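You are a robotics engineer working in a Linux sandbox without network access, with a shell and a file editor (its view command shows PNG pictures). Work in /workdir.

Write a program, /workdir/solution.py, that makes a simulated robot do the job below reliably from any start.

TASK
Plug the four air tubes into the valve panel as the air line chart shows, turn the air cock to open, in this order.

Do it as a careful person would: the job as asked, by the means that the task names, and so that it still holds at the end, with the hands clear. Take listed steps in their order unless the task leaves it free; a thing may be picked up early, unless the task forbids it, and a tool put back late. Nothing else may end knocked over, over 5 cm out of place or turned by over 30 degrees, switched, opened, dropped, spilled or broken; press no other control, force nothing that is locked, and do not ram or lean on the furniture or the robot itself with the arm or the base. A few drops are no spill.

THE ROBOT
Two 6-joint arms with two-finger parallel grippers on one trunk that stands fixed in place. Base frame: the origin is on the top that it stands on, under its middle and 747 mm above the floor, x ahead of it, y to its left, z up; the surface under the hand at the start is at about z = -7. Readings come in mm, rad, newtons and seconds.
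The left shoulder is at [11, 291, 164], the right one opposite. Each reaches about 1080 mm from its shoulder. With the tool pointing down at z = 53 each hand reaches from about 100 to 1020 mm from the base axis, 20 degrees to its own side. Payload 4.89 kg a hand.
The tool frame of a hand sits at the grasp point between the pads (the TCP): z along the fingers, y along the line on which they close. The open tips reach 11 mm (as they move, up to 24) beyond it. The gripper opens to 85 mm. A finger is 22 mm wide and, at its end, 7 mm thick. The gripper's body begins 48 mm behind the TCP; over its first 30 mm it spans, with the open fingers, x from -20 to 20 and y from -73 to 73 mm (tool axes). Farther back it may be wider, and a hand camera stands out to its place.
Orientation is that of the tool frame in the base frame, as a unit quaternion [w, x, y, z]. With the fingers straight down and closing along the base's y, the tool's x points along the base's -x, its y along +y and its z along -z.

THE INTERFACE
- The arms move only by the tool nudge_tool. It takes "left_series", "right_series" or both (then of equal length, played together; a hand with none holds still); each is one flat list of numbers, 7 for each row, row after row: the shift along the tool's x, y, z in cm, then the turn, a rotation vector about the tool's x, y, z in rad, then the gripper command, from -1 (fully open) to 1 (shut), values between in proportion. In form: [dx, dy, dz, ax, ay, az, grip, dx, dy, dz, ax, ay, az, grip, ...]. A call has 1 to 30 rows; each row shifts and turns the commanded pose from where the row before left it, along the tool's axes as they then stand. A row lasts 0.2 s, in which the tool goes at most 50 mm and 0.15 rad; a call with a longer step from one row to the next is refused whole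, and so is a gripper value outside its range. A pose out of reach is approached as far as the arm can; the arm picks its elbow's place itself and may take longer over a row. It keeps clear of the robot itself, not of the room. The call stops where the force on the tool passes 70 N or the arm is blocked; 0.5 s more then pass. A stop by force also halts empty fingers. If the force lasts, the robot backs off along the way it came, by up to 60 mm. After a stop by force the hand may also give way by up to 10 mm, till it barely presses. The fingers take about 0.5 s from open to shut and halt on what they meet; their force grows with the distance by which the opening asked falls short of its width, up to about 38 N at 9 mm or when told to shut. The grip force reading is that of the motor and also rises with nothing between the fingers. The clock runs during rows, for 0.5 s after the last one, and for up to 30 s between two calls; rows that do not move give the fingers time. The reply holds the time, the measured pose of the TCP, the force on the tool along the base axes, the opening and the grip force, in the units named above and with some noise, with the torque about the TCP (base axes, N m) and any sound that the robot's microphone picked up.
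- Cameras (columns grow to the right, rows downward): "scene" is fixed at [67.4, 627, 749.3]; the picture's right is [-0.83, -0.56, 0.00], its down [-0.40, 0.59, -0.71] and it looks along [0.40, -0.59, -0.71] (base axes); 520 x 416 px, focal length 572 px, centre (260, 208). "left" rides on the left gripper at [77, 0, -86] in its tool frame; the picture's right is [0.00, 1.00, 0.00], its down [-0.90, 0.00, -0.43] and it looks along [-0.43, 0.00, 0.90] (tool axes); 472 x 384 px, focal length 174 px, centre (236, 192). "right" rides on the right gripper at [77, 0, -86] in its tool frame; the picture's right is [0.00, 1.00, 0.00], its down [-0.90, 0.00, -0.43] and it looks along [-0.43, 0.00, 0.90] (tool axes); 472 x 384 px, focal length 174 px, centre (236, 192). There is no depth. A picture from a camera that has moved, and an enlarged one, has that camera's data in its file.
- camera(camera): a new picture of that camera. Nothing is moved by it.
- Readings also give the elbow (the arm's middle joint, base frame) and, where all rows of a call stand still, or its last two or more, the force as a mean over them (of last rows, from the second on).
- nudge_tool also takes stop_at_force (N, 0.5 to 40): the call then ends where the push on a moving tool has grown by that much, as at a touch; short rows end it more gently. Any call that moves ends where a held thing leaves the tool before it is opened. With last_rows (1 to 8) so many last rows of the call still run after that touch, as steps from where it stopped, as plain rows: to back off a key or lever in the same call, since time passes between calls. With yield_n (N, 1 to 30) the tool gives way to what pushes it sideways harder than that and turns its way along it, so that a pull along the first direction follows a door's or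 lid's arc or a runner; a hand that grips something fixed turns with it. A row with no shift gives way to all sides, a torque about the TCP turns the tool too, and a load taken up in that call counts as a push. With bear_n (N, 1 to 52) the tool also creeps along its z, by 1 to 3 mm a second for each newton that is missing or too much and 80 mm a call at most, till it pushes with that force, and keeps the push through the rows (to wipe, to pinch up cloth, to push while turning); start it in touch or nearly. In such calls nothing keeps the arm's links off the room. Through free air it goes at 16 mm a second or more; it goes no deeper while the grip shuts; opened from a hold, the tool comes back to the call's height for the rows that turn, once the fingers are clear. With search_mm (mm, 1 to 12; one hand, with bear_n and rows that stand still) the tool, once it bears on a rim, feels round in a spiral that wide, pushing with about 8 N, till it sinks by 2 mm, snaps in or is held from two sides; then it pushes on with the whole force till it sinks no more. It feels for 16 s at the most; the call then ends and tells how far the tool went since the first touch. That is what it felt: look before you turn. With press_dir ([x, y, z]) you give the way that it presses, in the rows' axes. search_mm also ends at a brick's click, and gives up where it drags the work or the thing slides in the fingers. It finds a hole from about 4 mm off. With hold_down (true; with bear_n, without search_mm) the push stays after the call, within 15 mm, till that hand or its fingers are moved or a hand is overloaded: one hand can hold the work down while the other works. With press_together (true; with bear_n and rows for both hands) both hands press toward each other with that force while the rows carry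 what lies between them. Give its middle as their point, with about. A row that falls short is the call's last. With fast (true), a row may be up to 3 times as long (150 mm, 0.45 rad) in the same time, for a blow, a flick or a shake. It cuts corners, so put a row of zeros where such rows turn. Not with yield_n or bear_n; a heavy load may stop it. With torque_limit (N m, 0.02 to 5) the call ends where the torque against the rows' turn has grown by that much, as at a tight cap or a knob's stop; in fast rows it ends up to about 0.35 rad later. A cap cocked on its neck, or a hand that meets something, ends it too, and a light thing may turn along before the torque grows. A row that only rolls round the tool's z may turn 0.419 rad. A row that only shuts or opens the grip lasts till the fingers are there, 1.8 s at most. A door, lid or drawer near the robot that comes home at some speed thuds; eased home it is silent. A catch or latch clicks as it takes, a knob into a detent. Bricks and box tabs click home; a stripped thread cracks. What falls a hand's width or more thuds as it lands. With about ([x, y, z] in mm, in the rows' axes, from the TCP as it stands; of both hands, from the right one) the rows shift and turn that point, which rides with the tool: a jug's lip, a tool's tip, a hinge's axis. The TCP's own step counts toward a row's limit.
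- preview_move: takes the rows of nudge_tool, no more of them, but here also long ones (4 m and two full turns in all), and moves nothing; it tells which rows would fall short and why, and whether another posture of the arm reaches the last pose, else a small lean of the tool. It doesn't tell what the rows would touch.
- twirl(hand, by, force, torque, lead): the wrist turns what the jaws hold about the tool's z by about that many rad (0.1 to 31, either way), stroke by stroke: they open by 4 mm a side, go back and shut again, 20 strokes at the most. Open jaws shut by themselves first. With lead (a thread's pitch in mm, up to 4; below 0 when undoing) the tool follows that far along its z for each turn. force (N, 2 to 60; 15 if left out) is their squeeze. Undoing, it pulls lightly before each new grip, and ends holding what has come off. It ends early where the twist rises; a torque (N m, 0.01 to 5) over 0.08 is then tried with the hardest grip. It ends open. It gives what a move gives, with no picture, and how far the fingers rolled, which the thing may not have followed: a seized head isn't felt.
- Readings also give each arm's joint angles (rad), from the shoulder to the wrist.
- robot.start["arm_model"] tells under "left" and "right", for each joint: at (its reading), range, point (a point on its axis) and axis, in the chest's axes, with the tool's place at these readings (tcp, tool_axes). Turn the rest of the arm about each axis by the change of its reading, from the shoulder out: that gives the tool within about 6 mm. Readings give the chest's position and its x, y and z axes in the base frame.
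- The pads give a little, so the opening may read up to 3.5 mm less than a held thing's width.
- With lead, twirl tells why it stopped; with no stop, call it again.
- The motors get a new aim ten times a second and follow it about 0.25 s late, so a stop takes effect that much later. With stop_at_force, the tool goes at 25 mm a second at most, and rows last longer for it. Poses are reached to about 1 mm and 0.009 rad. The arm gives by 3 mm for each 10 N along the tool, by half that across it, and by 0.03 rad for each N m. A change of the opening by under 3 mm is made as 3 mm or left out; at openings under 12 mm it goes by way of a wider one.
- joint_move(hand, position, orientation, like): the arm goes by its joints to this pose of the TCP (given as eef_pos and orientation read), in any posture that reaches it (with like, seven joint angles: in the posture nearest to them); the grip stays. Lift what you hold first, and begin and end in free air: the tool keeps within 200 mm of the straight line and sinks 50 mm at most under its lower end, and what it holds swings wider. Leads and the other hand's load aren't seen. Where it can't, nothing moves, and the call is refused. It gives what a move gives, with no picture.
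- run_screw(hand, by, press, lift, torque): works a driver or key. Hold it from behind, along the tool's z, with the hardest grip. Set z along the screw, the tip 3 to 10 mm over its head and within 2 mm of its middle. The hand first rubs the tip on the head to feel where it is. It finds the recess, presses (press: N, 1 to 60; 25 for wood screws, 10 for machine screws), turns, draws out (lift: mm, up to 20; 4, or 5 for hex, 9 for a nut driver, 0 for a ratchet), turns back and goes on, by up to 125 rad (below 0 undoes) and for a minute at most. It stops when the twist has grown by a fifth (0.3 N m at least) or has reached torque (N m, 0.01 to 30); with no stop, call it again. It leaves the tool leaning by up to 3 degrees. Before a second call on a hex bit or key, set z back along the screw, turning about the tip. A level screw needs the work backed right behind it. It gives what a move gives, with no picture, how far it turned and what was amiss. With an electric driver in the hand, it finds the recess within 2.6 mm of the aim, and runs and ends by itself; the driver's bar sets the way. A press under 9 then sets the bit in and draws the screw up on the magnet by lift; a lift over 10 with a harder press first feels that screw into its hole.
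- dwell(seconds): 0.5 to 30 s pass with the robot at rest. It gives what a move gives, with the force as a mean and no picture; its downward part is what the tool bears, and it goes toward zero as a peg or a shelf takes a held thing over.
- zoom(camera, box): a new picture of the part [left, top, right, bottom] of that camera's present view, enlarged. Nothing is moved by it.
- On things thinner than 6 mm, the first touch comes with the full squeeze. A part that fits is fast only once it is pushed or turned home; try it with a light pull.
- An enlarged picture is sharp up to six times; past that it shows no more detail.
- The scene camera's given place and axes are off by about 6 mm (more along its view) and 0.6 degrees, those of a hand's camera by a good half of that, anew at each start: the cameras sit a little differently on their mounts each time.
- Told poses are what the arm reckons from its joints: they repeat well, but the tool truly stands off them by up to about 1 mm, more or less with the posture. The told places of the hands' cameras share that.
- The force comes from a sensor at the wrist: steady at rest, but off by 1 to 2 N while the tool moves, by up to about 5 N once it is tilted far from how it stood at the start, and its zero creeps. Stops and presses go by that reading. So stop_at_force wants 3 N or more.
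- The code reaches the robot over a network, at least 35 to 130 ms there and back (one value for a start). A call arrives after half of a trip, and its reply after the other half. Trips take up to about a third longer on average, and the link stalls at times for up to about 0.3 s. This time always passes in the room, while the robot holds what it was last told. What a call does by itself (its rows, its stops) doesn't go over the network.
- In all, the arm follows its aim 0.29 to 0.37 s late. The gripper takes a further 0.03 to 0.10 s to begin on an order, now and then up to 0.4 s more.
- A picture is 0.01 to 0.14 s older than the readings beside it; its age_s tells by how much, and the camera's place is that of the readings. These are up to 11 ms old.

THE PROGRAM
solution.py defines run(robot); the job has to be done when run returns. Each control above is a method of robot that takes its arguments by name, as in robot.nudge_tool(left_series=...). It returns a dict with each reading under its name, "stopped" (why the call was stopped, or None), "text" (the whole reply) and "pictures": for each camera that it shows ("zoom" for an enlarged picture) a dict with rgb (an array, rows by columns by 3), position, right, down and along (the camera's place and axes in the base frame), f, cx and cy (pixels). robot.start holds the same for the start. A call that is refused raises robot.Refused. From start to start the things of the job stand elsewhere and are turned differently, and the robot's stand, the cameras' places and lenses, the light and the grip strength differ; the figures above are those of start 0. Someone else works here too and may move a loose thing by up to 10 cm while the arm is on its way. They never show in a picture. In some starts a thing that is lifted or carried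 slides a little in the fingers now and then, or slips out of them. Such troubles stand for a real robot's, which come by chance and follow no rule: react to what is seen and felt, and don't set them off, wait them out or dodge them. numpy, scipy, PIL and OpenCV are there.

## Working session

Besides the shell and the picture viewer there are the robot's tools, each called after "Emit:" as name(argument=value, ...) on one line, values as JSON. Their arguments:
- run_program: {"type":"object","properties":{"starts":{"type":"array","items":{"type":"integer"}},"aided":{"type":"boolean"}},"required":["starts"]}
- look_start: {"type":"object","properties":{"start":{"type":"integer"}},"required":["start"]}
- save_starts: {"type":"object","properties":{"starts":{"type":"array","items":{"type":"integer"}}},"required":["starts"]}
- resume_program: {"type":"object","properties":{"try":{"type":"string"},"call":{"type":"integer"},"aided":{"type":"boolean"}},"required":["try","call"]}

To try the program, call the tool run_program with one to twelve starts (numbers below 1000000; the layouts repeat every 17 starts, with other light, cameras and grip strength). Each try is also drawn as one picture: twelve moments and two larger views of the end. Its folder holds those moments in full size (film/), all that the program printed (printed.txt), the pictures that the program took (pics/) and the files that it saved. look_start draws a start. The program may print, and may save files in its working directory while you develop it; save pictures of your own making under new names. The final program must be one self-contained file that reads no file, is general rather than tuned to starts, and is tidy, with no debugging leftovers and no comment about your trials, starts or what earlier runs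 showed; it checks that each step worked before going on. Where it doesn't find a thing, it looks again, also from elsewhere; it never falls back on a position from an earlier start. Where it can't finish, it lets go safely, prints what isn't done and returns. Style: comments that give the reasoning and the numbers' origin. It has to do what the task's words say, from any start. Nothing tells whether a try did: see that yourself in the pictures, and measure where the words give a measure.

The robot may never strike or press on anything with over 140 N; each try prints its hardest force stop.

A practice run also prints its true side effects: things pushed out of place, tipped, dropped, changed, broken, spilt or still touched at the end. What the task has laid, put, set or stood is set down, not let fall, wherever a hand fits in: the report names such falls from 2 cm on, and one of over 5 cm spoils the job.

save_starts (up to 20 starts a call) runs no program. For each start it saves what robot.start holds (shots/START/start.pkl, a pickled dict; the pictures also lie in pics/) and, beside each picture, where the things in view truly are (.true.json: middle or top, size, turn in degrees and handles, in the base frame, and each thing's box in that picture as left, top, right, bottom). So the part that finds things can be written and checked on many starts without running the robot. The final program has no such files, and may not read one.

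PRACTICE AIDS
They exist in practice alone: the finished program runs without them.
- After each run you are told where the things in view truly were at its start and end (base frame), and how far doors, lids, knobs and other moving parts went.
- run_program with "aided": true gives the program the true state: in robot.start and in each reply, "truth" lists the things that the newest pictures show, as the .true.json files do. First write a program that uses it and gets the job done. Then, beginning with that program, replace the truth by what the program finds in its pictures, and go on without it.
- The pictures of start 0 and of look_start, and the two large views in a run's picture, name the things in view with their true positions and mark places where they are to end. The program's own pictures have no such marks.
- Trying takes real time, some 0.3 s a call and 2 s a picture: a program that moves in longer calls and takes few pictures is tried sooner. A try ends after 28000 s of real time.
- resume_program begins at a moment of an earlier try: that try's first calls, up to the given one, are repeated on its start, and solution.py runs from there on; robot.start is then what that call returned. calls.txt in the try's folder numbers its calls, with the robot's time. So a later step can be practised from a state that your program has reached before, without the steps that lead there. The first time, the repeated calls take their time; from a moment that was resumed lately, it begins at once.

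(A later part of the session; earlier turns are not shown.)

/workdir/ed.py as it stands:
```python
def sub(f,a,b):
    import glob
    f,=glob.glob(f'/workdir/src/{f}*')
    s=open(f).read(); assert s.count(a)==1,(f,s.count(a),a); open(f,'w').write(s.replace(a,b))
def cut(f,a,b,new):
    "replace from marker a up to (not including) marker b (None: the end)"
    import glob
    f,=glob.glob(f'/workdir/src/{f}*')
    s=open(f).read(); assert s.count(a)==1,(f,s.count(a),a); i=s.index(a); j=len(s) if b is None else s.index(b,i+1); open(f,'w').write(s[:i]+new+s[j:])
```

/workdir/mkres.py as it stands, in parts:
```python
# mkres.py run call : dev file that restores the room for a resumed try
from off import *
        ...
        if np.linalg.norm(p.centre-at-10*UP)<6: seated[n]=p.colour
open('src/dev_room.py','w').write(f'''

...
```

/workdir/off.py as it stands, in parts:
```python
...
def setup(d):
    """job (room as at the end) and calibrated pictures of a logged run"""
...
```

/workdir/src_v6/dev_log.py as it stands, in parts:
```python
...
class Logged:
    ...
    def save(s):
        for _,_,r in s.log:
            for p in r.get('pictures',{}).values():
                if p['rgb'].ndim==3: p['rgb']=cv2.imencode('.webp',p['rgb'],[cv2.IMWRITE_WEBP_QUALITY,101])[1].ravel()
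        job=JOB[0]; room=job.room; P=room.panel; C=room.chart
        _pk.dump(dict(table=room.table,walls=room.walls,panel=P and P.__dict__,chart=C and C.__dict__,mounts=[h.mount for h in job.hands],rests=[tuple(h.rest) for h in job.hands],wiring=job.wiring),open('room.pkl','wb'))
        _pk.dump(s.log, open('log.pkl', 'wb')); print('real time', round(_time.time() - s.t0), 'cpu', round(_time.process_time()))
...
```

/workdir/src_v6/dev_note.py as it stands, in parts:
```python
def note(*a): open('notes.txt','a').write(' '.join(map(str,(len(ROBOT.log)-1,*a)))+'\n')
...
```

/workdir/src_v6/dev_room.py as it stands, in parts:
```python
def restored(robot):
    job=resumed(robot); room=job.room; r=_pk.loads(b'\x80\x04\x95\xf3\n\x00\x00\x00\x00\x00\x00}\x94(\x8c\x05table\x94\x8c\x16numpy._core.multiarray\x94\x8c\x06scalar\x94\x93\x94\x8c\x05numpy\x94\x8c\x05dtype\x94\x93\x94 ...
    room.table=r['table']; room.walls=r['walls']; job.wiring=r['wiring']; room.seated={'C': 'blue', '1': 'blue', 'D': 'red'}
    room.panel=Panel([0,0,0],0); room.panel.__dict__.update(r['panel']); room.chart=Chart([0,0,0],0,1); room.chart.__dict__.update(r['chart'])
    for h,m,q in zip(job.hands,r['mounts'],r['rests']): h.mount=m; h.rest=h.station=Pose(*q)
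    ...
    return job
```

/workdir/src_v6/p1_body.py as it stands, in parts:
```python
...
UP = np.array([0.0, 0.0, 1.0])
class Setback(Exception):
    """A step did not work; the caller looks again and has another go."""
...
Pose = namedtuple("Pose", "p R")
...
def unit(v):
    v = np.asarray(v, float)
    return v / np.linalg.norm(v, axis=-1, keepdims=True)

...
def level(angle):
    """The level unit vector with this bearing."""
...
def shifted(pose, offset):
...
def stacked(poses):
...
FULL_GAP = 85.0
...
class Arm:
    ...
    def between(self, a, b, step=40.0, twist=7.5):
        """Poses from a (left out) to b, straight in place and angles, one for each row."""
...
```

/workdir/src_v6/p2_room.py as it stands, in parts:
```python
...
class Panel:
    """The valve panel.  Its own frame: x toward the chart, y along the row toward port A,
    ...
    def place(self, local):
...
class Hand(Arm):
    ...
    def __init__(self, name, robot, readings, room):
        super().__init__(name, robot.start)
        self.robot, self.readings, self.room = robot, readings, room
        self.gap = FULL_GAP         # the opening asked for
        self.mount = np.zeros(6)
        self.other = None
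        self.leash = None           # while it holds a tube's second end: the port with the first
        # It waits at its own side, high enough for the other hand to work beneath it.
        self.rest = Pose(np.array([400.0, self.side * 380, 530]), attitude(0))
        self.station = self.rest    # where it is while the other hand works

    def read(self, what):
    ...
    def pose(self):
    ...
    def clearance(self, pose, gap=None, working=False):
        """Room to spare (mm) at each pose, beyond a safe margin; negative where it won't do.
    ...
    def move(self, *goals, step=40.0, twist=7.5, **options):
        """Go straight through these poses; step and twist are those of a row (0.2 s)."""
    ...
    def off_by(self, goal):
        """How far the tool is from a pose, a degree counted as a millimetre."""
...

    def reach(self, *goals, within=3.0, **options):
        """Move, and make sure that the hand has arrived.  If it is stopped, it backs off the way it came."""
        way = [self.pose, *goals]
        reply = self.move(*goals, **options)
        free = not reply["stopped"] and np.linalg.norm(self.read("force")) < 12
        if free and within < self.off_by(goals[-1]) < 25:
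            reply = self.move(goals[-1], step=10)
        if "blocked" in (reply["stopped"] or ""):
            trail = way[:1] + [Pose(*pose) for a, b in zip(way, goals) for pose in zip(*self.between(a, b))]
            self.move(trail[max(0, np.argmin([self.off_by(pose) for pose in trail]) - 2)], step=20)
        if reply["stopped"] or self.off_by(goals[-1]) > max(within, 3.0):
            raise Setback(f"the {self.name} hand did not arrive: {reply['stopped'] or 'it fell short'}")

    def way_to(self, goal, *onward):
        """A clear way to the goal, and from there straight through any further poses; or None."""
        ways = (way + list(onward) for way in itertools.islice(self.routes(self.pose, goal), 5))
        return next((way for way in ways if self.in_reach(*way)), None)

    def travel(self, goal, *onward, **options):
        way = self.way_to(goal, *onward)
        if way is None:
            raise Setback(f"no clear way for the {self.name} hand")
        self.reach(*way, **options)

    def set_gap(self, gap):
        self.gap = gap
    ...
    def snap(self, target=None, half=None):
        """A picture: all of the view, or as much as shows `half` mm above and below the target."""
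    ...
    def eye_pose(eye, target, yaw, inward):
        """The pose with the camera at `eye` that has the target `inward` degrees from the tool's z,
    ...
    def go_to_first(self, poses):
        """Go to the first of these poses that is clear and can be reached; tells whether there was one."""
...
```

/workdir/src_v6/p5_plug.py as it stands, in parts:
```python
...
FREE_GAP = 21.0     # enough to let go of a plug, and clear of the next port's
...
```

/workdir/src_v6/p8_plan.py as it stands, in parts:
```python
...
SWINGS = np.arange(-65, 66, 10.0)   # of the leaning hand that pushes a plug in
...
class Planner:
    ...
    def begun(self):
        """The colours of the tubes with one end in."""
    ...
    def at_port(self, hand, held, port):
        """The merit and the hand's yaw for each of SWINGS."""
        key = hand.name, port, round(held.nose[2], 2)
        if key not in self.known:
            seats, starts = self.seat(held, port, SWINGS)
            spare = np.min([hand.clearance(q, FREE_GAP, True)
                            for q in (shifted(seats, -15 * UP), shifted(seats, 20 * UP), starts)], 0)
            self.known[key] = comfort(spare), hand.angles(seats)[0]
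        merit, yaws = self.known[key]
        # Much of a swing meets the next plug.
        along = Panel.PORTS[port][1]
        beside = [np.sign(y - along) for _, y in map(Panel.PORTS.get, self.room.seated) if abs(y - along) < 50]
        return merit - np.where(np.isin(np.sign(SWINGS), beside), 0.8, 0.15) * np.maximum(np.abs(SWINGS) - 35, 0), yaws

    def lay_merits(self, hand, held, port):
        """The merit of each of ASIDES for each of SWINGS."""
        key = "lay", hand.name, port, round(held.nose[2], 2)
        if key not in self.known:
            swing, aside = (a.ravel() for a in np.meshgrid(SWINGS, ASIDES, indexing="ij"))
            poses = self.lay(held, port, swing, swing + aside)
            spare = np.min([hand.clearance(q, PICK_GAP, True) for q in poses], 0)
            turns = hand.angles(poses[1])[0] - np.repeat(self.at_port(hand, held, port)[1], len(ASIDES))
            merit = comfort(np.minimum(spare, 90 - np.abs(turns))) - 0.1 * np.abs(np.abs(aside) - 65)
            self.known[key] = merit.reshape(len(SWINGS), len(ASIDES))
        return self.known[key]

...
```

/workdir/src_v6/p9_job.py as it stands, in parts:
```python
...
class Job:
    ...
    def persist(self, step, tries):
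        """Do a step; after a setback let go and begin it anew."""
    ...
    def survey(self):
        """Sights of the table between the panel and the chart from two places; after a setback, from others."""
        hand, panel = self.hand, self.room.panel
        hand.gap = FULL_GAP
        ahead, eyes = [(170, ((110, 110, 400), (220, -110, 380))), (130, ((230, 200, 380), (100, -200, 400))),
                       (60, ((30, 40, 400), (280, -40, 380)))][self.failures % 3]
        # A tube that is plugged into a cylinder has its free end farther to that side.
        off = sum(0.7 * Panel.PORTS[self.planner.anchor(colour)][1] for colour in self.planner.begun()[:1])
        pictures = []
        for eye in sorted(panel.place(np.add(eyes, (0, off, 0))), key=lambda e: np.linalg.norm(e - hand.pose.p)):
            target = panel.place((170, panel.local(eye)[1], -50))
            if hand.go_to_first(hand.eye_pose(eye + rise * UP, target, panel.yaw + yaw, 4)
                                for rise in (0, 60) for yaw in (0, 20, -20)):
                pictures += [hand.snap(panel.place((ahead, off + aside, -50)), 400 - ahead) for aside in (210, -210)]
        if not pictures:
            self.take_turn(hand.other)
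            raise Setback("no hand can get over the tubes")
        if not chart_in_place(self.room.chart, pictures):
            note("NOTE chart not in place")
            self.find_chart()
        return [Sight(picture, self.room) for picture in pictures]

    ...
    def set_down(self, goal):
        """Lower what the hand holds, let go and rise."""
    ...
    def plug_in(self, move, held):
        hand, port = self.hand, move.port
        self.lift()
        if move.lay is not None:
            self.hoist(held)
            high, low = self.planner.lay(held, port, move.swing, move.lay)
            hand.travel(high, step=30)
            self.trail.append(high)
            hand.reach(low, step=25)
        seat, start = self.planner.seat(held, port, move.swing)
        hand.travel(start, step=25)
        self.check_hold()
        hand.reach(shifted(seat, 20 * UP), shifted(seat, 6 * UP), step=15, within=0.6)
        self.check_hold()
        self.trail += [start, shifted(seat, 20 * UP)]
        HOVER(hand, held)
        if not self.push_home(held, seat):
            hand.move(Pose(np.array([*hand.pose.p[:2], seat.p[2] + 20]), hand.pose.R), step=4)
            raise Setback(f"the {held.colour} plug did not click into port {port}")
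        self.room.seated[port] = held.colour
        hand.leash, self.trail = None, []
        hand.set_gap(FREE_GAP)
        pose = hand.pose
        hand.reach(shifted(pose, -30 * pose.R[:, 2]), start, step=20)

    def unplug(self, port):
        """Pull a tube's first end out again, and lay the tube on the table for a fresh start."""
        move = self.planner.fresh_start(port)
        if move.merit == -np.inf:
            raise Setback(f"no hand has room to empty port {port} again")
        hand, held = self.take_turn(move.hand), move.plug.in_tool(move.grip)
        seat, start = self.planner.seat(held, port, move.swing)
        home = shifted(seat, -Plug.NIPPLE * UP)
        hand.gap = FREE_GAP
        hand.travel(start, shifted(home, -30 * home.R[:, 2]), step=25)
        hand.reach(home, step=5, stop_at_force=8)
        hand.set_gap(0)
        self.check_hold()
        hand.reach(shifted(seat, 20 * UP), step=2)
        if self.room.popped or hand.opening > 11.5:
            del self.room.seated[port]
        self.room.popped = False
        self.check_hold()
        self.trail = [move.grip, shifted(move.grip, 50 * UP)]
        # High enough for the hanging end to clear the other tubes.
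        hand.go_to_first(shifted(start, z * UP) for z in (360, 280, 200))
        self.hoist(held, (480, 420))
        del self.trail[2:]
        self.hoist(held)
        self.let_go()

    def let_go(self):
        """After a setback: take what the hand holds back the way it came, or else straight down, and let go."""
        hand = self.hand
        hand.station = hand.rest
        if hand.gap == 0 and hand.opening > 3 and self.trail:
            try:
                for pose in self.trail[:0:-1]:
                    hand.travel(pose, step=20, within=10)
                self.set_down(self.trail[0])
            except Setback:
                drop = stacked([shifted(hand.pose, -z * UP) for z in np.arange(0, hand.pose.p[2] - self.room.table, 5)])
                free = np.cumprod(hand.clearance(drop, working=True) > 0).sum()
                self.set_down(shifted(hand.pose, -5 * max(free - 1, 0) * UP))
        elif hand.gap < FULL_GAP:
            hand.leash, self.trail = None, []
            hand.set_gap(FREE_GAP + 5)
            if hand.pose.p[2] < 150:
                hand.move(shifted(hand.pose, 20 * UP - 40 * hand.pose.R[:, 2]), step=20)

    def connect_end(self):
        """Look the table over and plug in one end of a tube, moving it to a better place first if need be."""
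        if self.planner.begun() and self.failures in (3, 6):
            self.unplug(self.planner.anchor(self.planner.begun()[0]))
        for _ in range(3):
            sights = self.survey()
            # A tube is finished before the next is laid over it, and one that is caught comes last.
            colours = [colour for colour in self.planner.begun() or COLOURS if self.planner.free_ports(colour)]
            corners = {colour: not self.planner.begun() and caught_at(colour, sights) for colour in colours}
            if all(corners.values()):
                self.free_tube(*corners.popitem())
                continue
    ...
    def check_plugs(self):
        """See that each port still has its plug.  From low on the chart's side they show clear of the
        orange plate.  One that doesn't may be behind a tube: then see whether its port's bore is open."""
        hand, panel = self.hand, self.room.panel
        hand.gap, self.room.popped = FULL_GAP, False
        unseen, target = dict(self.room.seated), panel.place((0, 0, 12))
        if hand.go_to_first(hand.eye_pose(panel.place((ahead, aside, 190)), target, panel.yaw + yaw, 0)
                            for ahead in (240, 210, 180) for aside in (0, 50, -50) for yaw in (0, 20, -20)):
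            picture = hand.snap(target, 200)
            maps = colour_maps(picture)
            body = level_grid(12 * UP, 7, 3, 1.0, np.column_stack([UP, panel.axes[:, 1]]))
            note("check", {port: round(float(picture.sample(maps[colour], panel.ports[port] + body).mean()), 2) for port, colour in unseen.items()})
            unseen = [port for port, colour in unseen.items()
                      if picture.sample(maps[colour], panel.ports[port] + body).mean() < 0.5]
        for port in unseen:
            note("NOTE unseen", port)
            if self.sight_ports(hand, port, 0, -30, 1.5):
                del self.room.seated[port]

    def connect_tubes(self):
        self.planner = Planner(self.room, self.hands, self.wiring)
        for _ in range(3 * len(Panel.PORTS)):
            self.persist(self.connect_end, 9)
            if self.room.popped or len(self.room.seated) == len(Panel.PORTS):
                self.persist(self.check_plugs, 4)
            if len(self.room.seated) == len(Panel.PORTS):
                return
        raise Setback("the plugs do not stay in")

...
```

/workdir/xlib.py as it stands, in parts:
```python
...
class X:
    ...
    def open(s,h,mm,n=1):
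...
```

```bash
cd /workdir && python - <<'EOF'
from ed import *
s=open('mkres.py').read()
s=s.replace("open('src/dev_room.py'","""if not seated:
    for w in map(str.split,open(f'runs/{d}/notes.txt')):
        if w[1]=='next': port,col=w[5],w[2]
        if w[1]=='push' and w[3]=='snap' and int(w[0])<=call: seated[port]=col
open('src/dev_room.py'""")
open('mkres.py','w').write(s)

cut('p8',"        # Much of a swing meets the next plug.","    def lay_merits",
'''        # Much of a swing meets the plug in the next port, and a little more, the arches beyond.
        free = np.full(len(SWINGS), np.inf)
        for apart in (Panel.PORTS[other][1] - Panel.PORTS[port][1] for other in self.room.seated):
            free = np.where(SWINGS * apart > 0, np.minimum(free, 35 if abs(apart) < 50 else 45), free)
        swing = np.abs(SWINGS)
        return merit - 0.15 * np.maximum(swing - 35, 0) - 0.65 * np.maximum(swing - free, 0), yaws

''')

sub('p2',"        self.leash = None           # while it holds a tube's second end: the port with the first\n",
"""        self.leash = None           # while it holds a tube's second end: the port with the first
        self.snagged = False        # whether its last way ended at the robot's force limit
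""")
cut('p2',"    def reach(self, *goals","    def way_to",
'''    def reach(self, *goals, within=3.0, **options):
        """Move, and make sure that the hand has arrived.  If it is stopped, it backs off
        the way it came; after a hard stop all the way, and it goes on warily."""
        start = self.pose
        if self.snagged:
            options = {**options, "stop_at_force": 15}
        reply = self.move(*goals, **options)
        free = not reply["stopped"] and np.linalg.norm(self.read("force")) < 12
        if free and within < self.off_by(goals[-1]) < 25:
            reply = self.move(goals[-1], step=10)
        stopped = reply["stopped"] or ""
        self.snagged = bool(stopped) and (self.snagged or "passed its limit" in stopped)
        if self.snagged or "blocked" in stopped:
            trail = [start] + [Pose(*q) for a, b in zip((start, *goals), goals) for q in zip(*self.between(a, b))]
            back = trail[max(0, np.argmin([self.off_by(pose) for pose in trail]) - 2)::-1]
            self.move(*(back if self.snagged else back[:1]), step=20, stop_at_force=30)
        if stopped or self.off_by(goals[-1]) > max(within, 3.0):
            raise Setback(f"the {self.name} hand did not arrive: {stopped or 'it fell short'}")

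    def farthest(self, offset):
        """The present pose, shifted by as much of this offset as there is room for."""
        poses = [shifted(self.pose, part * offset) for part in np.linspace(0, 1, 2 + int(np.linalg.norm(offset) / 5))]
        return poses[np.cumprod(self.clearance(stacked(poses[1:]), working=True) > 0).sum()]

''')
sub('p9',"""        hand.reach(shifted(pose, -30 * pose.R[:, 2]), start, step=20)

""","""        hand.reach(shifted(pose, -30 * pose.R[:, 2]), start, step=20)
        self.draw_clear()

    def draw_clear(self, first=0):
        \"\"\"Arches lean out by up to 80 mm, so one may lie over a finger.  Before the hand opens or
        turns, it draws out beyond their reach; if it is held back, it feels for another way.\"\"\"
        hand, start = self.hand, self.hand.pose
        out, along, _ = self.room.panel.axes.T
        ways = unit([out, -start.R[:, 2], out - 0.5 * UP, out + along, out - along, UP])
        for way in np.roll(ways, -first, axis=0):
            if not hand.move(hand.farthest(100 * way), step=5, stop_at_force=8)["stopped"]:
                return
            note("NOTE held back", way.round(1), hand.off_by(start).round())
            hand.move(start, step=15)

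""")
cut('p9',"""                drop = stacked([shifted(hand.pose, -z * UP)""","    def connect_end",
"""                self.set_down(hand.farthest((self.room.table - hand.pose.p[2]) * UP))
        elif hand.snagged and self.room.seated:
            hand.set_gap(FREE_GAP)
            self.draw_clear(first=self.failures)
            self.room.popped = True
        elif hand.gap < FULL_GAP:
            hand.leash, self.trail = None, []
            hand.set_gap(FREE_GAP + 5)
            if hand.pose.p[2] < 150:
                hand.move(shifted(hand.pose, 20 * UP - 40 * hand.pose.R[:, 2]), step=20)

""")
EOF
grep -n "popped" src/*.py; python mkres.py 032_start1010 254; cat > src/x_go1.py <<'EOF'
def run(robot):
    job=restored(robot)
    try:
        job.persist(job.survey, 6); job.check_plugs()
    finally: ROBOT.save()
EOF
./build.sh src/dev_log.py src/dev_note.py src/dev_resume.py src/dev_room.py src/x_go1.py; sed -n 250,258p runs/032_start1010/calls.txt | cut -c1-150
```

```text
src/p2_room.py:84:        self.popped = False     # whether a plug was heard to come out since they were last looked at
src/p2_room.py:303:            self.room.popped |= "pop" in str(reply.get("heard"))
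src/p9_job.py:337:        if self.room.popped or hand.opening > 11.5:
src/p9_job.py:339:        self.room.popped = False
src/p9_job.py:363:            self.room.popped = True
src/p9_job.py:405:        hand.gap, self.room.popped = FULL_GAP, False
src/p9_job.py:424:            if self.room.popped or len(self.room.seated) == len(Panel.PORTS):
{'1': 'blue', 'C': 'blue', '3': 'red', 'D': 'red', 'B': 'green', '4': 'green', 'A': 'yellow'}
250 375.3 s nudge_tool
251 376.1 s nudge_tool
252 383.4 s nudge_tool
253 384.4 s nudge_tool
254 386.3 s nudge_tool
255 386.4 s preview_move
256 389.3 s nudge_tool
257 389.4 s preview_move
258 391.7 s nudge_tool
```

```bash
cd /workdir && python - <<'EOF'
from ed import *
sub('p9','''        if self.planner.begun() and self.failures in (3, 6):
''','''        if self.room.popped:
            self.check_plugs()
        if self.planner.begun() and self.failures in (3, 6):
''')
sub('p9',"        hand.gap, self.room.popped = FULL_GAP, False\n","        hand.gap = FULL_GAP\n")
sub('p9',"""                del self.room.seated[port]

    def connect_tubes""","""                del self.room.seated[port]
        self.room.popped = False

    def connect_tubes""")
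sub('p9',"            if self.room.popped or len(self.room.seated) == len(Panel.PORTS):\n","            if len(self.room.seated) == len(Panel.PORTS):\n")
sub('p2',"# whether a plug was heard to come out since they were last looked at","# whether a plug may have come out since they were last looked at")
EOF
./build.sh src/dev_log.py src/dev_note.py src/dev_resume.py src/dev_room.py src/x_go1.py
```

```text
(no output)
```

Emit:
resume_program(try="032_start1010", call=254, aided=true)

```text
start 1010: the program ran to its end; ended at 421 s after 22 calls; force stops 1, the hardest at 91 N; side effects: none; picture: runs/033_start1010/film.png
truly, at the start (base frame, mm): blue air tube middle [297.0, 62.0, 2.0]; blue air plug middle [251.0, 258.0, 5.0], turned 8.0 degrees; blue air plug middle [361.0, -129.0, 5.0], turned -160.0 degrees; yellow air tube middle [360.0, -42.0, 2.0]; yellow air plug middle [304.0, 152.0, 5.0], turned 18.0 degrees; yellow air plug middle [404.0, -238.0, 5.0], turned -169.0 degrees; red air tube middle [390.0, 178.0, 2.0]; red air plug middle [386.0, 380.0, 5.0], turned -179.0 degrees; red air plug middle [397.0, -23.0, 5.0], turned 2.0 degrees; green air tube middle [420.0, 38.0, 2.0]; green air plug middle [400.0, 238.0, 5.0], turned -180.0 degrees; green air plug middle [479.0, -153.0, 5.0], turned 25.0 degrees; air cock middle [206.0, -187.0, 43.0], turned to 0.0 degrees (shut 0.0, open 90.0); air line chart middle [548.0, 91.0, 125.0], turned -87.0 degrees
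truly, at the end (base frame, mm): blue air tube middle [190.0, 72.0, 153.0]; blue air plug middle [167.0, 140.0, 57.0], turned 155.0 degrees; blue air plug middle [190.0, -25.0, 57.0], turned -66.0 degrees; yellow air tube middle [260.0, 386.0, 85.0]; yellow air plug middle [401.0, 494.0, 8.0], turned 149.0 degrees; yellow air plug middle [171.0, 275.0, 57.0], turned -59.0 degrees; red air tube middle [198.0, 10.0, 148.0]; red air plug middle [194.0, -97.0, 57.0], turned 109.0 degrees; red air plug middle [172.0, 71.0, 57.0], turned -21.0 degrees; green air tube middle [197.0, 133.0, 152.0]; green air plug middle [175.0, 203.0, 57.0], turned 124.0 degrees; green air plug middle [174.0, 37.0, 57.0], turned -53.0 degrees; air cock middle [206.0, -187.0, 43.0], turned to 0.0 degrees (shut 0.0, open 90.0); air line chart middle [548.0, 91.0, 125.0], turned -87.0 degrees; new roller middle [177.0, 712.0, 23.0], turned 4.0 degrees
truly, parts that move: air cock turns from 0 (shut) to 90 (open) degrees: 0 at the start, 0 to 0 on the way, 0 at the end
real time 39 cpu 2
```

```bash
cd /workdir && python t_calls.py 033_start1010 3 30 | cut -c1-200; cut -c1-200 runs/033_start1010/notes.txt; ls runs/033_start1010/film
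```

```text
3 nudge l 6 [ 66 105  68] [125 -45   2] op 85.2 F [1 0 1]   393.9
4 nudge l 1 [ 66 105  68] [125 -45   2] op 21.6 F [1 0 0]   395.2
5 nudge l 20 [168 106  68] [125 -45   2] op 21.6 F [0 0 0]   399.9
7 nudge l 18 [185 -65 320] [ 0 -5  0] op 84.8 F [0 0 0]   412.6
8 zoom l 0 [185 -65 320] [ 0 -5  0] op 84.8 F [0 0 0]   None
9 zoom l 0 [185 -65 320] [ 0 -5  0] op 84.8 F [0 0 0]   None
11 nudge l 11 [289 333 277] [ 0 12  0] op 84.8 F [0 0 0]   415.6
12 zoom l 0 [289 333 277] [ 0 12  0] op 84.8 F [0 0 0]   None
13 zoom l 0 [289 333 277] [ 0 12  0] op 84.8 F [0 0 0]   None
15 nudge l 10 [212 -13  94] [-20  44 -36] op 84.8 F [1 0 1]   418.5
16 zoom l 0 [212 -13  94] [-20  44 -36] op 84.8 F [1 0 1]   None
18 nudge l 6 [ 87 190  51] [ 0 52  0] op 84.8 F [1 0 0]   420.5
19 zoom l 0 [ 87 190  51] [ 0 52  0] op 84.8 F [1 0 0]   None
3 SETBACK the left hand did not arrive: stopped in row 8 (left hand): the force on the tool passed its limit at 91 N (the readings are from after the stop); the commanded pose is now the measured one
16 check {'1': 1.0, 'C': 1.0, '3': 1.0, 'D': 1.0, 'B': 1.0, '4': 1.0, 'A': 0.12}
16 NOTE unseen A
00_0s.png
01_19s.png
02_45s.png
03_73s.png
04_96s.png
05_128s.png
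06_153s.png
07_203s.png
08_241s.png
09_288s.png
10_362s.png
11_421s.png
```

View /workdir/runs/033_start1010/film.png

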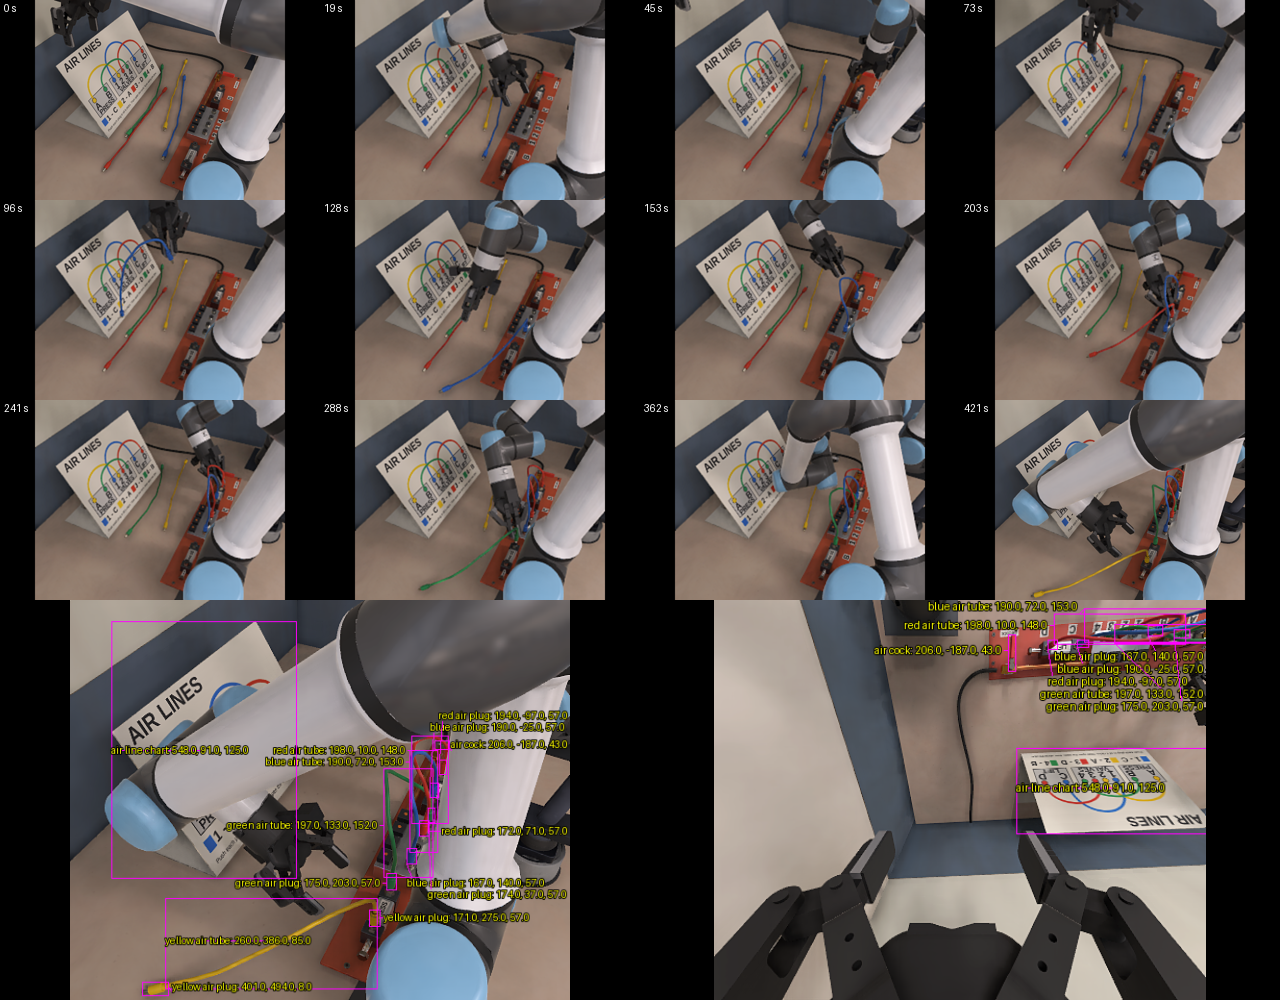

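```bash
cd /workdir && grep -h -E " check |unseen" runs/03[012]_*/notes.txt | cut -c1-130; python - <<'EOF'
from off import *
log,pics,job=setup('033_start1010')
cv2.imwrite('v/a.png',np.hstack([p.rgb for p in pics[-2:]])[...,::-1])
EOF
```

```text
369 check {'1': 1.0, 'C': 1.0, '2': 1.0, 'A': 1.0, 'D': 1.0, '3': 1.0, '4': 1.0, 'B': 1.0}
281 check {'2': 1.0, 'A': 1.0, 'B': 1.0, '4': 1.0, '3': 1.0, 'D': 1.0, '1': 1.0, 'C': 1.0}
288 check {'D': 1.0, '3': 1.0, 'C': 1.0, '1': 1.0, '2': 1.0, 'A': 1.0, 'B': 1.0, '4': 1.0}
281 check {'B': 1.0, '4': 1.0, '2': 0.99, 'A': 1.0, '1': 1.0, 'C': 1.0, 'D': 1.0, '3': 0.99}
305 check {'1': 1.0, 'C': 1.0, '2': 0.99, 'A': 0.0, '3': 1.0, 'D': 1.0, 'B': 1.0, '4': 1.0}
305 NOTE unseen A
312 check {'1': 1.0, 'C': 1.0, '2': 1.0, 'A': 0.0, '3': 1.0, 'D': 1.0, 'B': 0.92, '4': 1.0}
312 NOTE unseen A
310 check {'D': 0.0, '3': 1.0, 'C': 1.0, '1': 1.0, '2': 1.0, 'A': 1.0, '4': 1.0, 'B': 1.0}
310 NOTE unseen D
363 check {'D': 0.99, '3': 0.99, '2': 0.97, 'A': 1.0, '1': 1.0, 'C': 1.0, '4': 1.0, 'B': 1.0}
467 check {'1': 1.0, 'C': 1.0, 'D': 1.0, '3': 1.0, '2': 1.0, 'A': 1.0, 'B': 0.75, '4': 0.99}
357 check {'D': 1.0, '3': 1.0, 'C': 1.0, '1': 1.0, '2': 1.0, 'A': 0.0, 'B': 1.0, '4': 1.0}
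357 NOTE unseen A
316 check {'D': 1.0, '3': 1.0, 'C': 0.93, '1': 0.98, 'B': 1.0, '4': 1.0, '2': 1.0, 'A': 1.0}
288 check {'B': 1.0, '4': 1.0, 'D': 1.0, '3': 1.0, '1': 1.0, 'C': 1.0, '2': 1.0, 'A': 1.0}
363 check {'1': 0.99, 'C': 0.95, 'D': 0.99, '3': 1.0, '2': 0.99, 'A': 0.99, '4': 1.0, 'B': 1.0}
280 check {'2': 1.0, 'A': 1.0, '3': 1.0, 'D': 1.0, '1': 1.0, 'C': 1.0, 'B': 1.0, '4': 1.0}
288 check {'D': 1.0, '3': 1.0, '1': 1.0, 'C': 1.0, '2': 1.0, 'A': 1.0, 'B': 1.0, '4': 1.0}
549 check {'D': 1.0, '3': 1.0, 'C': 1.0, '1': 1.0, '2': 0.98, 'A': 0.0, '4': 1.0, 'B': 0.97}
549 NOTE unseen A
340 check {'D': 1.0, '3': 0.98, 'C': 1.0, '1': 1.0, '2': 1.0, 'A': 0.0, 'B': 0.81, '4': 0.98}
340 NOTE unseen A
282 check {'D': 0.99, '3': 0.98, 'C': 1.0, '1': 1.0, '4': 1.0, 'B': 1.0, '2': 0.99, 'A': 1.0}
289 check {'C': 1.0, '1': 1.0, '2': 1.0, 'A': 1.0, '4': 1.0, 'B': 1.0, 'D': 1.0, '3': 1.0}
503 check {'D': 1.0, '3': 1.0, 'C': 1.0, '1': 1.0, 'A': 1.0, '2': 1.0, '4': 0.99, 'B': 1.0}
365 check {'D': 0.99, '3': 1.0, '1': 0.95, 'C': 0.81, '4': 1.0, 'B': 0.98, '2': 1.0, 'A': 1.0}
354 check {'1': 1.0, 'C': 1.0, '3': 1.0, 'D': 1.0, 'B': 0.97, '4': 0.99, '2': 1.0, 'A': 0.0}
354 NOTE unseen A
289 check {'C': 1.0, '1': 1.0, '4': 1.0, 'B': 1.0, 'D': 1.0, '3': 1.0, '2': 1.0, 'A': 1.0}
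290 check {'B': 1.0, '4': 1.0, '2': 1.0, 'A': 1.0, '1': 1.0, 'C': 1.0, 'D': 1.0, '3': 1.0}
358 check {'1': 1.0, 'C': 1.0, '3': 0.99, 'D': 1.0, 'B': 1.0, '4': 1.0, '2': 1.0, 'A': 1.0}
285 check {'C': 1.0, '1': 1.0, '4': 1.0, 'B': 1.0, 'D': 1.0, '3': 0.99, '2': 1.0, 'A': 1.0}
291 check {'B': 1.0, '4': 1.0, '2': 1.0, 'A': 1.0, '1': 1.0, 'C': 1.0, 'D': 1.0, '3': 0.99}
362 check {'1': 0.97, 'C': 0.83, 'D': 0.98, '3': 1.0, '2': 0.98, 'A': 0.99, '4': 0.99, 'B': 1.0}
283 check {'2': 1.0, 'A': 1.0, '3': 1.0, 'D': 1.0, '1': 1.0, 'C': 1.0, 'B': 1.0, '4': 1.0}
340 check {'D': 0.99, '3': 1.0, '1': 1.0, 'C': 0.99, '2': 0.98, 'A': 1.0, 'B': 1.0, '4': 1.0}
363 check {'D': 1.0, '3': 1.0, '1': 1.0, 'C': 1.0, '2': 1.0, 'A': 0.07, 'B': 0.96, '4': 1.0}
363 NOTE unseen A
416 check {'D': 1.0, '3': 1.0, 'B': 1.0, '4': 1.0, 'C': 1.0, '1': 1.0, 'A': 1.0, '2': 1.0}
287 check {'B': 1.0, '4': 1.0, 'D': 1.0, '3': 1.0, '1': 1.0, 'C': 1.0, '2': 1.0, 'A': 1.0}
292 check {'B': 0.84, '4': 0.99, '2': 1.0, 'A': 1.0, 'D': 1.0, '3': 1.0, '1': 1.0, 'C': 0.99}
287 check {'1': 1.0, 'C': 1.0, '2': 1.0, 'A': 0.0, '3': 1.0, 'D': 1.0, 'B': 1.0, '4': 1.0}
287 NOTE unseen A
```

View /workdir/v/a.png

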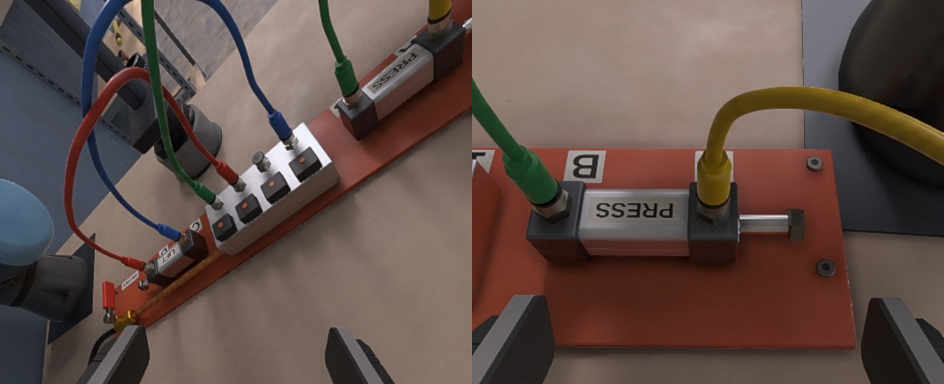

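```bash
cd /workdir && cat > t_chk.py <<'EOF'
from off import *
for d in sorted(glob.glob('runs/031_*')+glob.glob('runs/032_*')):
    log,pics,job=setup(d); panel=job.room.panel; job.room.seated={p:'red' for p in Panel.PORTS}; target=panel.place((0,0,12)); out=[]
    for hand in job.hands:
        O=[(a,s,z) for z in (180,240) for a in (240,210,180) for s in (0,12,-12,24,-24)]
        ps=[hand.eye_pose(target+a*level(panel.yaw+s)+z*UP,target,panel.yaw+s,0) for a,s,z in O]
        sp=hand.clearance(stacked(ps),85); ok=[o for o,v in zip(O,sp) if v>0]
        out.append((len(ok),ok[:1]))
    print(d[-4:],out)
EOF
python t_chk.py
```

```text
t170 [(28, [(240, 12, 180)]), (28, [(240, 12, 180)])]
t171 [(29, [(240, 12, 180)]), (29, [(240, 12, 180)])]
t172 [(26, [(240, -24, 180)]), (26, [(240, -24, 180)])]
t173 [(27, [(240, 24, 180)]), (25, [(240, -24, 180)])]
t179 [(27, [(240, 24, 180)]), (27, [(240, 24, 180)])]
t180 [(28, [(240, 12, 180)]), (26, [(240, 12, 180)])]
t181 [(27, [(240, 24, 180)]), (24, [(240, -24, 180)])]
t182 [(26, [(240, 24, 180)]), (21, [(210, 0, 180)])]
t183 [(30, [(240, 0, 180)]), (28, [(240, 0, 180)])]
t184 [(27, [(240, 24, 180)]), (27, [(240, 24, 180)])]
t185 [(27, [(240, 24, 180)]), (27, [(240, 24, 180)])]
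t186 [(29, [(240, 12, 180)]), (27, [(240, 12, 180)])]
1000 [(27, [(240, 24, 180)]), (27, [(240, 24, 180)])]
1001 [(27, [(240, 24, 180)]), (27, [(240, 24, 180)])]
1002 [(29, [(240, 12, 180)]), (27, [(240, 12, 180)])]
1003 [(28, [(240, 12, 180)]), (28, [(240, 12, 180)])]
1004 [(28, [(240, 12, 180)]), (28, [(240, 12, 180)])]
1005 [(26, [(240, -24, 180)]), (26, [(240, -24, 180)])]
1006 [(27, [(240, 24, 180)]), (25, [(240, -24, 180)])]
1007 [(29, [(240, 12, 180)]), (23, [(240, -12, 180)])]
1008 [(28, [(240, 12, 180)]), (28, [(240, 12, 180)])]
1009 [(30, [(240, 0, 180)]), (30, [(240, 0, 180)])]
1010 [(27, [(240, 24, 180)]), (27, [(240, 24, 180)])]
1011 [(27, [(240, 24, 180)]), (25, [(240, -24, 180)])]
```

```bash
cd /workdir && python - <<'EOF'
from ed import *
sub('p9','''        if hand.go_to_first(hand.eye_pose(panel.place((ahead, aside, 190)), target, panel.yaw + yaw, 0)
                            for ahead in (240, 210, 180) for aside in (0, 50, -50) for yaw in (0, 20, -20)):
            picture = hand.snap(target, 200)
''','''        if hand.go_to_first(hand.eye_pose(target + ahead * level(yaw) + 180 * UP, target, yaw, 0)
                            for ahead in (240, 210, 180) for yaw in panel.yaw + np.array([0, 12, -12, 24, -24])):
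            picture = hand.snap(target, 230)
''')
EOF
cat src/p3_panel.py src/p4_chart.py src/p5_plug.py
```

```text
# --------------------------------------------------------------------------- finding the walls and the panel

def ramp(x, zero, one):
    return np.clip((x - zero) / (one - zero), 0, 1)


def hue_and_saturation(rgb):
    hsv = cv2.cvtColor(cv2.GaussianBlur(rgb.astype(np.float32) / 255, (0, 0), 0.6), cv2.COLOR_RGB2HSV)
    return hsv[..., 0], hsv[..., 1], hsv[..., 2]


def find_walls(picture, table):
    """The bench stands in a corner, and the walls' blue band begins where its top ends.  Gives
    (outward normal, distance from the trunk) of the wall ahead and of the one beside, if seen."""
    rgb = cv2.GaussianBlur(picture.rgb.astype(np.float32), (0, 0), 1.0) + 10
    warmth = np.where(picture.unhidden(), np.log(rgb[..., 0] / rgb[..., 2]), np.nan).astype(np.float32)
    step, best = 4.0, (150.0, [])       # so many mm of each wall's foot must show
    for yaw in np.arange(-45, 45.1, 0.5):
        walls, lengths = [], []
        for outward, nearest in ((level(yaw), 500), (level(yaw - 90), 380)):
            grid = level_grid((nearest + 300) * outward + table * UP, 300, 900, step, turn(UP, bearing(outward)))[:, ::3]
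            seen = picture.sample(warmth, grid, np.nan)
            # The step has to last for 30 mm on both sides, which the hose's edge does not.
            rows = np.lib.stride_tricks.sliding_window_view(seen, 17, axis=0)
            fall = np.nan_to_num(rows[..., [0, 4, 7]].min(-1) - rows[..., [9, 12, 16]].max(-1))
            length = 3 * step * ramp(fall, 0.05, 0.3).sum(1)
            walls.append((outward, nearest + step * (length.argmax() + 8)))
            lengths.append(length.max())
        if np.sqrt(np.prod(lengths)) > best[0]:
            best = (np.sqrt(np.prod(lengths)), walls)
    return best[1]


def plate_orange(rgb):
    hue, saturation, value = hue_and_saturation(rgb)
    return ramp(np.abs(wrap(hue - 15)), 18, 12) * ramp(saturation, 0.5, 0.62) * ramp(value, 0.12, 0.2)


def find_plate(picture, table):
    """The panel, to some mm, by matching its orange plate with the grey parts left out."""
    step, z = 3.0, table + 6
    orange = (2 * plate_orange(picture.rgb) - 0.6) * picture.unhidden()
    grid = level_grid(np.array([picture.at[0], picture.at[1], z]), 420, 600, step)
    seen = picture.sample(orange.astype(np.float32), grid)
    around = level_grid(np.zeros(3), 270, 390, step)
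    best = (0.0, None)
    for yaw in np.arange(-45, 45.1, 1.5):   # its labels face the robot
        q = around @ turn(UP, yaw)
        inside = [box_distance(q[..., :2], *np.array(b, float)[:, :2])
                  for b in (Panel.PLATE, Panel.BLOCK, *Panel.CYLINDERS)]
        model = np.where((inside[0] < 0) & (np.min(inside[1:], 0) > 0), 1.0, -1.0 * (inside[0] < 15))
        match = cv2.matchTemplate(seen, model.astype(np.float32), cv2.TM_CCORR) / np.abs(model).sum()
        i, j = np.unravel_index(match.argmax(), match.shape)
        if match[i, j] > best[0]:
            best = (match[i, j], Panel(grid[i, j] - around[0, 0] + (Panel.MOUTH_HEIGHT - 6) * UP, yaw))
    return best[1] if best[0] > 0.3 else None


def find_ring(picture, near, reach, scale):
    """The pixel at the middle of the port's bright rim within `reach` mm of `near`, or None."""
    step, radius = 0.25, Panel.RING_RADIUS * scale
    grid = level_grid(near, reach + 8, reach + 8, step)
    # In the logarithm of brightness the rim stands out as much in shade as in light.
    patch = picture.sample(np.log(picture.rgb.astype(np.float32).mean(2) + 25), grid, np.nan)
    angles = np.linspace(0, 2 * np.pi, 24, endpoint=False)
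    spokes = np.stack([np.cos(angles), np.sin(angles)], -1) / step
    n = int(8 / step)

    def around(r):
        return np.array([patch[n + i:len(patch) - n + i, n + j:len(patch) - n + j]
                         for i, j in np.round(r * spokes).astype(int)])

    rim = around(radius)
    # The collet outside the rim is always dark; the bore inside may catch the light.
    ridge = np.minimum(rim - around(radius + 1.5), rim - around(radius - 1.3) + 0.1)
    score = np.nan_to_num(np.sort(np.nan_to_num(ridge, nan=-1), 0)[3:12].mean(0))
    if score.max() < 0.12:
        return None
    middle = np.array(np.unravel_index(score.argmax(), score.shape), float) + n
    radii = radius + np.linspace(-0.9, 0.9, 19)
    for _ in range(3):
        profile = ndimage.map_coordinates(np.nan_to_num(patch), (middle + radii[:, None, None] * spokes).T, order=1)
        weight = np.maximum(profile - 0.5 * (profile.max(1) + profile[:, [0, -1]].max(1))[:, None], 0) + 1e-6
        off = (weight * radii).sum(1) / weight.sum(1)
        middle += 2 * ((off - off.mean())[:, None] * spokes).mean(0)
    return picture.project(grid[0, 0] + step * np.array([*middle, 0]))


def fit_panel(panel, sightings, hands):
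    """Fit the panel, each of its ports and both cameras' mounts to rings seen from many
    sides, as (picture, port name, pixel).  Gives the panel and the misses in mm."""
    sigma = np.array([3.5] * 3 + [0.35] * 3)    # how far a camera is said to sit off its mount

    def unpack(x):
        return Panel(x[:3], x[3], x[4] / 100, x[17:].reshape(-1, 2)), x[5:17].reshape(2, 6)

    def misses(x):
        trial, mounts = unpack(x)
        for picture in {s[0] for s in sightings}:
            picture.remount(mounts[hands.index(picture.hand)])
        return np.array([(picture.project(trial.ports[name]) - pixel)
                         * np.linalg.norm(trial.ports[name] - picture.at) / picture.f
                         for picture, name, pixel in sightings])

    def residuals(x):
        # Told poses are good to about 0.4 mm; the height is held loosely until two views fix it;
        # the ports keep to their rows but may be spaced otherwise along them.
        return np.concatenate([misses(x).ravel() / 0.4, (x[5:17].reshape(2, 6) / sigma).ravel(),
                               [(x[2] - panel.origin[2]) / 10, (x[4] - 100) / 6],
                               (x[17:].reshape(-1, 2) / [1.0, 3.0]).ravel()])

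    start = np.concatenate([panel.origin, [panel.yaw, 100 * panel.scale], *(h.mount for h in hands), np.zeros(16)])
    x = least_squares(residuals, start, loss="soft_l1", f_scale=2.0).x
    fitted, mounts = unpack(x)
    for hand, mount in zip(hands, mounts):
        hand.mount = mount
    return fitted, np.linalg.norm(misses(x), axis=1)


# --------------------------------------------------------------------------- reading the chart

# Hue and its tolerance, and the saturation at which a pixel counts half.  The table's own colour
# is warm, with a saturation of up to 0.4: red and yellow must exceed that, blue and green need not.
COLOURS = {"blue": (218, 24, 0.3), "yellow": (43, 17, 0.57), "red": (2, 18, 0.53), "green": (134, 30, 0.27)}


def colour_maps(picture):
    """For each of the tubes' colours, how clearly each pixel has it (0 to 1)."""
    hue, saturation, value = hue_and_saturation(picture.rgb)
    lit = ramp(value, 0.07, 0.13)
    return {colour: (lit * ramp(np.abs(wrap(hue - middle)), within + 4, within - 4)
                     * ramp(saturation, pale - 0.07, pale + 0.07)).astype(np.float32)
            for colour, (middle, within, pale) in COLOURS.items()}


def peaks(image, least, size):
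    """Indices of the local maxima that reach `least`, the highest first."""
    found = np.argwhere((image >= least) & (image == ndimage.maximum_filter(image, size)))
    return found[np.argsort(-image[tuple(found.T)])]


def read_chart(picture, room):
    """The chart and its wiring, {colour: (port, port)}, or None.

    It draws the ports as a row of eight dots in the panel's own order, each in the colour of
    its tube.  Any two dots are tried as the row's ends, which fixes the card's place and size."""
    names = list(Panel.PORTS)
    along, up = np.array([0.403, 0.247, 0.111, 0.037, -0.037, -0.111, -0.247, -0.403]), 0.449
    size = 4.0 * picture.f / 420   # a quarter of a dot, in pixels
    free, maps = picture.unhidden(), colour_maps(picture)
    dots = [cv2.GaussianBlur(m * free, (0, 0), size) - cv2.GaussianBlur(m * free, (0, 0), 3 * size)
            for m in maps.values()]
    pixels = peaks(np.max(dots, 0), 0.25, int(4 * size) | 1)[:60, ::-1]
    dots = np.stack([ndimage.maximum_filter(d, 3) for d in dots], -1)
    feet, height = picture.on_level(pixels, room.table), picture.at[2] - room.table
    best = (0.25, None)
    for i, j in itertools.permutations(range(len(pixels)), 2):
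        span = np.linalg.norm(feet[i] - feet[j])
        width = span / (2 * along[0] + up * Chart.HEIGHT * span / height)
        yaw = bearing(feet[i] - feet[j]) - 90
        if not 330 < width < 520 or abs(wrap(yaw - room.panel.yaw)) > 50:
            continue
        middle = picture.on_level(pixels[[i, j]], room.table + up * Chart.HEIGHT * width).mean(0)
        chart = Chart(middle - up * width * (Chart.RIDGE * level(yaw) + Chart.HEIGHT * UP), yaw, width)
        seen = picture.sample(dots, chart.on_face(along, up))
        wiring = {colour: tuple(n for n, s in zip(names, seen) if s.argmax() == k)
                  for k, colour in enumerate(COLOURS)}
        # Each tube joins a valve (a digit) to a cylinder (a letter).
        if seen.max(1).min() > best[0] and all(sorted(map(str.isdigit, w)) == [False, True] for w in wiring.values()):
            best = (seen.max(1).min(), (chart, wiring))
            legend = chart.on_face(*np.meshgrid(np.linspace(-0.48, 0.48, 100), np.linspace(0.08, 0.3, 16)))
            chart.marks = {colour: legend[ndimage.binary_erosion(picture.sample(m, legend) > 0.5)]
                           for colour, m in maps.items()}
    return best[1]


def chart_in_place(chart, pictures):
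    """Whether the patches of its legend, or all but one, still show where they were."""
    seen = [[len(chart.marks[colour]) and picture.sample(m, chart.marks[colour]).mean()
             for colour, m in colour_maps(picture).items()] for picture in pictures]
    return np.sum(np.max(seen, 0) > 0.4) >= len(COLOURS) - 1


# --------------------------------------------------------------------------- plugs

PICK_GAP = 18.5     # 2.5 mm to spare on each side of a plug, and narrow between other tubes
FREE_GAP = 21.0     # enough to let go of a plug, and clear of the next port's
PAD_CORNER = np.array([-PAD_HALF_WIDTH, 0, tip_reach(13)])     # the lowest, as the hand leans to pick
SLANTS = (45, 37, 53, 30, 22)   # of the hand from the upright, over a plug that lies flat


def lowest_fingertip(pose):
    corners = list(itertools.product((-PAD_HALF_WIDTH, PAD_HALF_WIDTH),
                                     np.array([-1, 1]) * (PICK_GAP / 2 + PAD_THICKNESS), [PAD_CORNER[2]]))
    return pose.p[2] + np.min(corners @ pose.R[2])


class Plug(namedtuple("Plug", "colour centre nose")):
    """A plug: the middle of its coloured body, and the way its metal nipple points."""

    RADIUS, HALF, NIPPLE = 6.65, 11.2, 12.0
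    # Points of its coloured outline, as (along the axis, aside, toward the rim's bulge): the body's
    # sides and front rim, then the collar behind it (radius 5, to -16) and the tube (radius 3).
    OUTLINE = np.array([(along, side * aside, out) for side in (-1, 1) for along, aside, out in (
        (-8, 6.65, 0), (-4, 6.65, 0), (0, 6.65, 0), (3, 6.65, 0), (6, 6.65, 0), (9, 6.65, 0),
        (11.2, 5.2, 4.1), (11.2, 4.0, 5.3), (11.2, 2.5, 6.2), (11.2, 0.8, 6.6),
        (-10.5, 5.9, -3.1), (-14, 5, 0), (-15.9, 4.1, -2.9), (-20, 3, 0), (-24, 3, 0), (-28, 3, 0), (-32, 3, 0))])

    @property
    def tip(self):
        return self.centre + (self.HALF + self.NIPPLE) * self.nose

    @property
    def tilt(self):
        return np.degrees(np.arcsin(-self.nose[2]))

    def grips(self, floor, slants=SLANTS):
        """Tool poses that hold it, the best first, and how much too high the floor keeps each.
        A pad's corner reaches just past the plug's underside, and so far behind its middle
        that the fingers end 3 mm short of the port's collet."""
        poses, raised = [], []
        for spin, slant in itertools.product((0, 20, -20, 40, -40, 65, -65), slants):
            R = turn(self.nose, spin) @ attitude(bearing(self.nose) + 180, slant - self.tilt)
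            back = np.interp(slant, (22, 30, 37, 45, 53), (12.4, 11, 8.6, 4.5, 1.5))
            p = self.centre - back * self.nose + 6.5 * np.cross(self.nose, R[:, 1]) - R @ PAD_CORNER
            sunk = max(floor + 0.7 - lowest_fingertip(Pose(p, R)), 0)
            # Only a plug that stands up off the floor can be taken from aside.
            if spin == 0 or sunk < 1:
                poses.append(Pose(p + sunk * UP, R))
                raised.append(sunk)
        return stacked(poses), np.array(raised)

    def way_out(self, R):
        """The way by which fingers with these axes come and go: the steepest that passes
        the plug on both sides, unless that runs along the tube."""
        up = unit(UP - R[..., 2, 1, None] * R[..., 1])
        return np.where((up + R[..., 2]) @ self.nose[:, None] > 0, up, -R[..., 2])

    def in_tool(self, pose):
        return Plug(self.colour, (self.centre - pose.p) @ pose.R, self.nose @ pose.R)

    def in_room(self, pose):
        return Plug(self.colour, pose.p + pose.R @ self.centre, pose.R @ self.nose)

    def moved(self, grip, place):
        """The pose that takes the plug, held with this grip, to that place by a level turn."""
        about = turn(UP, bearing(place.nose) - bearing(self.nose))
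        return Pose(place.centre + (grip.p - self.centre) @ about.T, about @ grip.R)

    def carried(self, tip, yaw, tilt=90.0):
        """For a plug given in the tool's frame: the pose that has its tip at this point, nose down by `tilt`."""
        R = attitude(yaw, np.degrees(np.arctan2(self.nose[2], self.nose[0])) - tilt)
        return Pose(tip - R @ self.tip, R)
```

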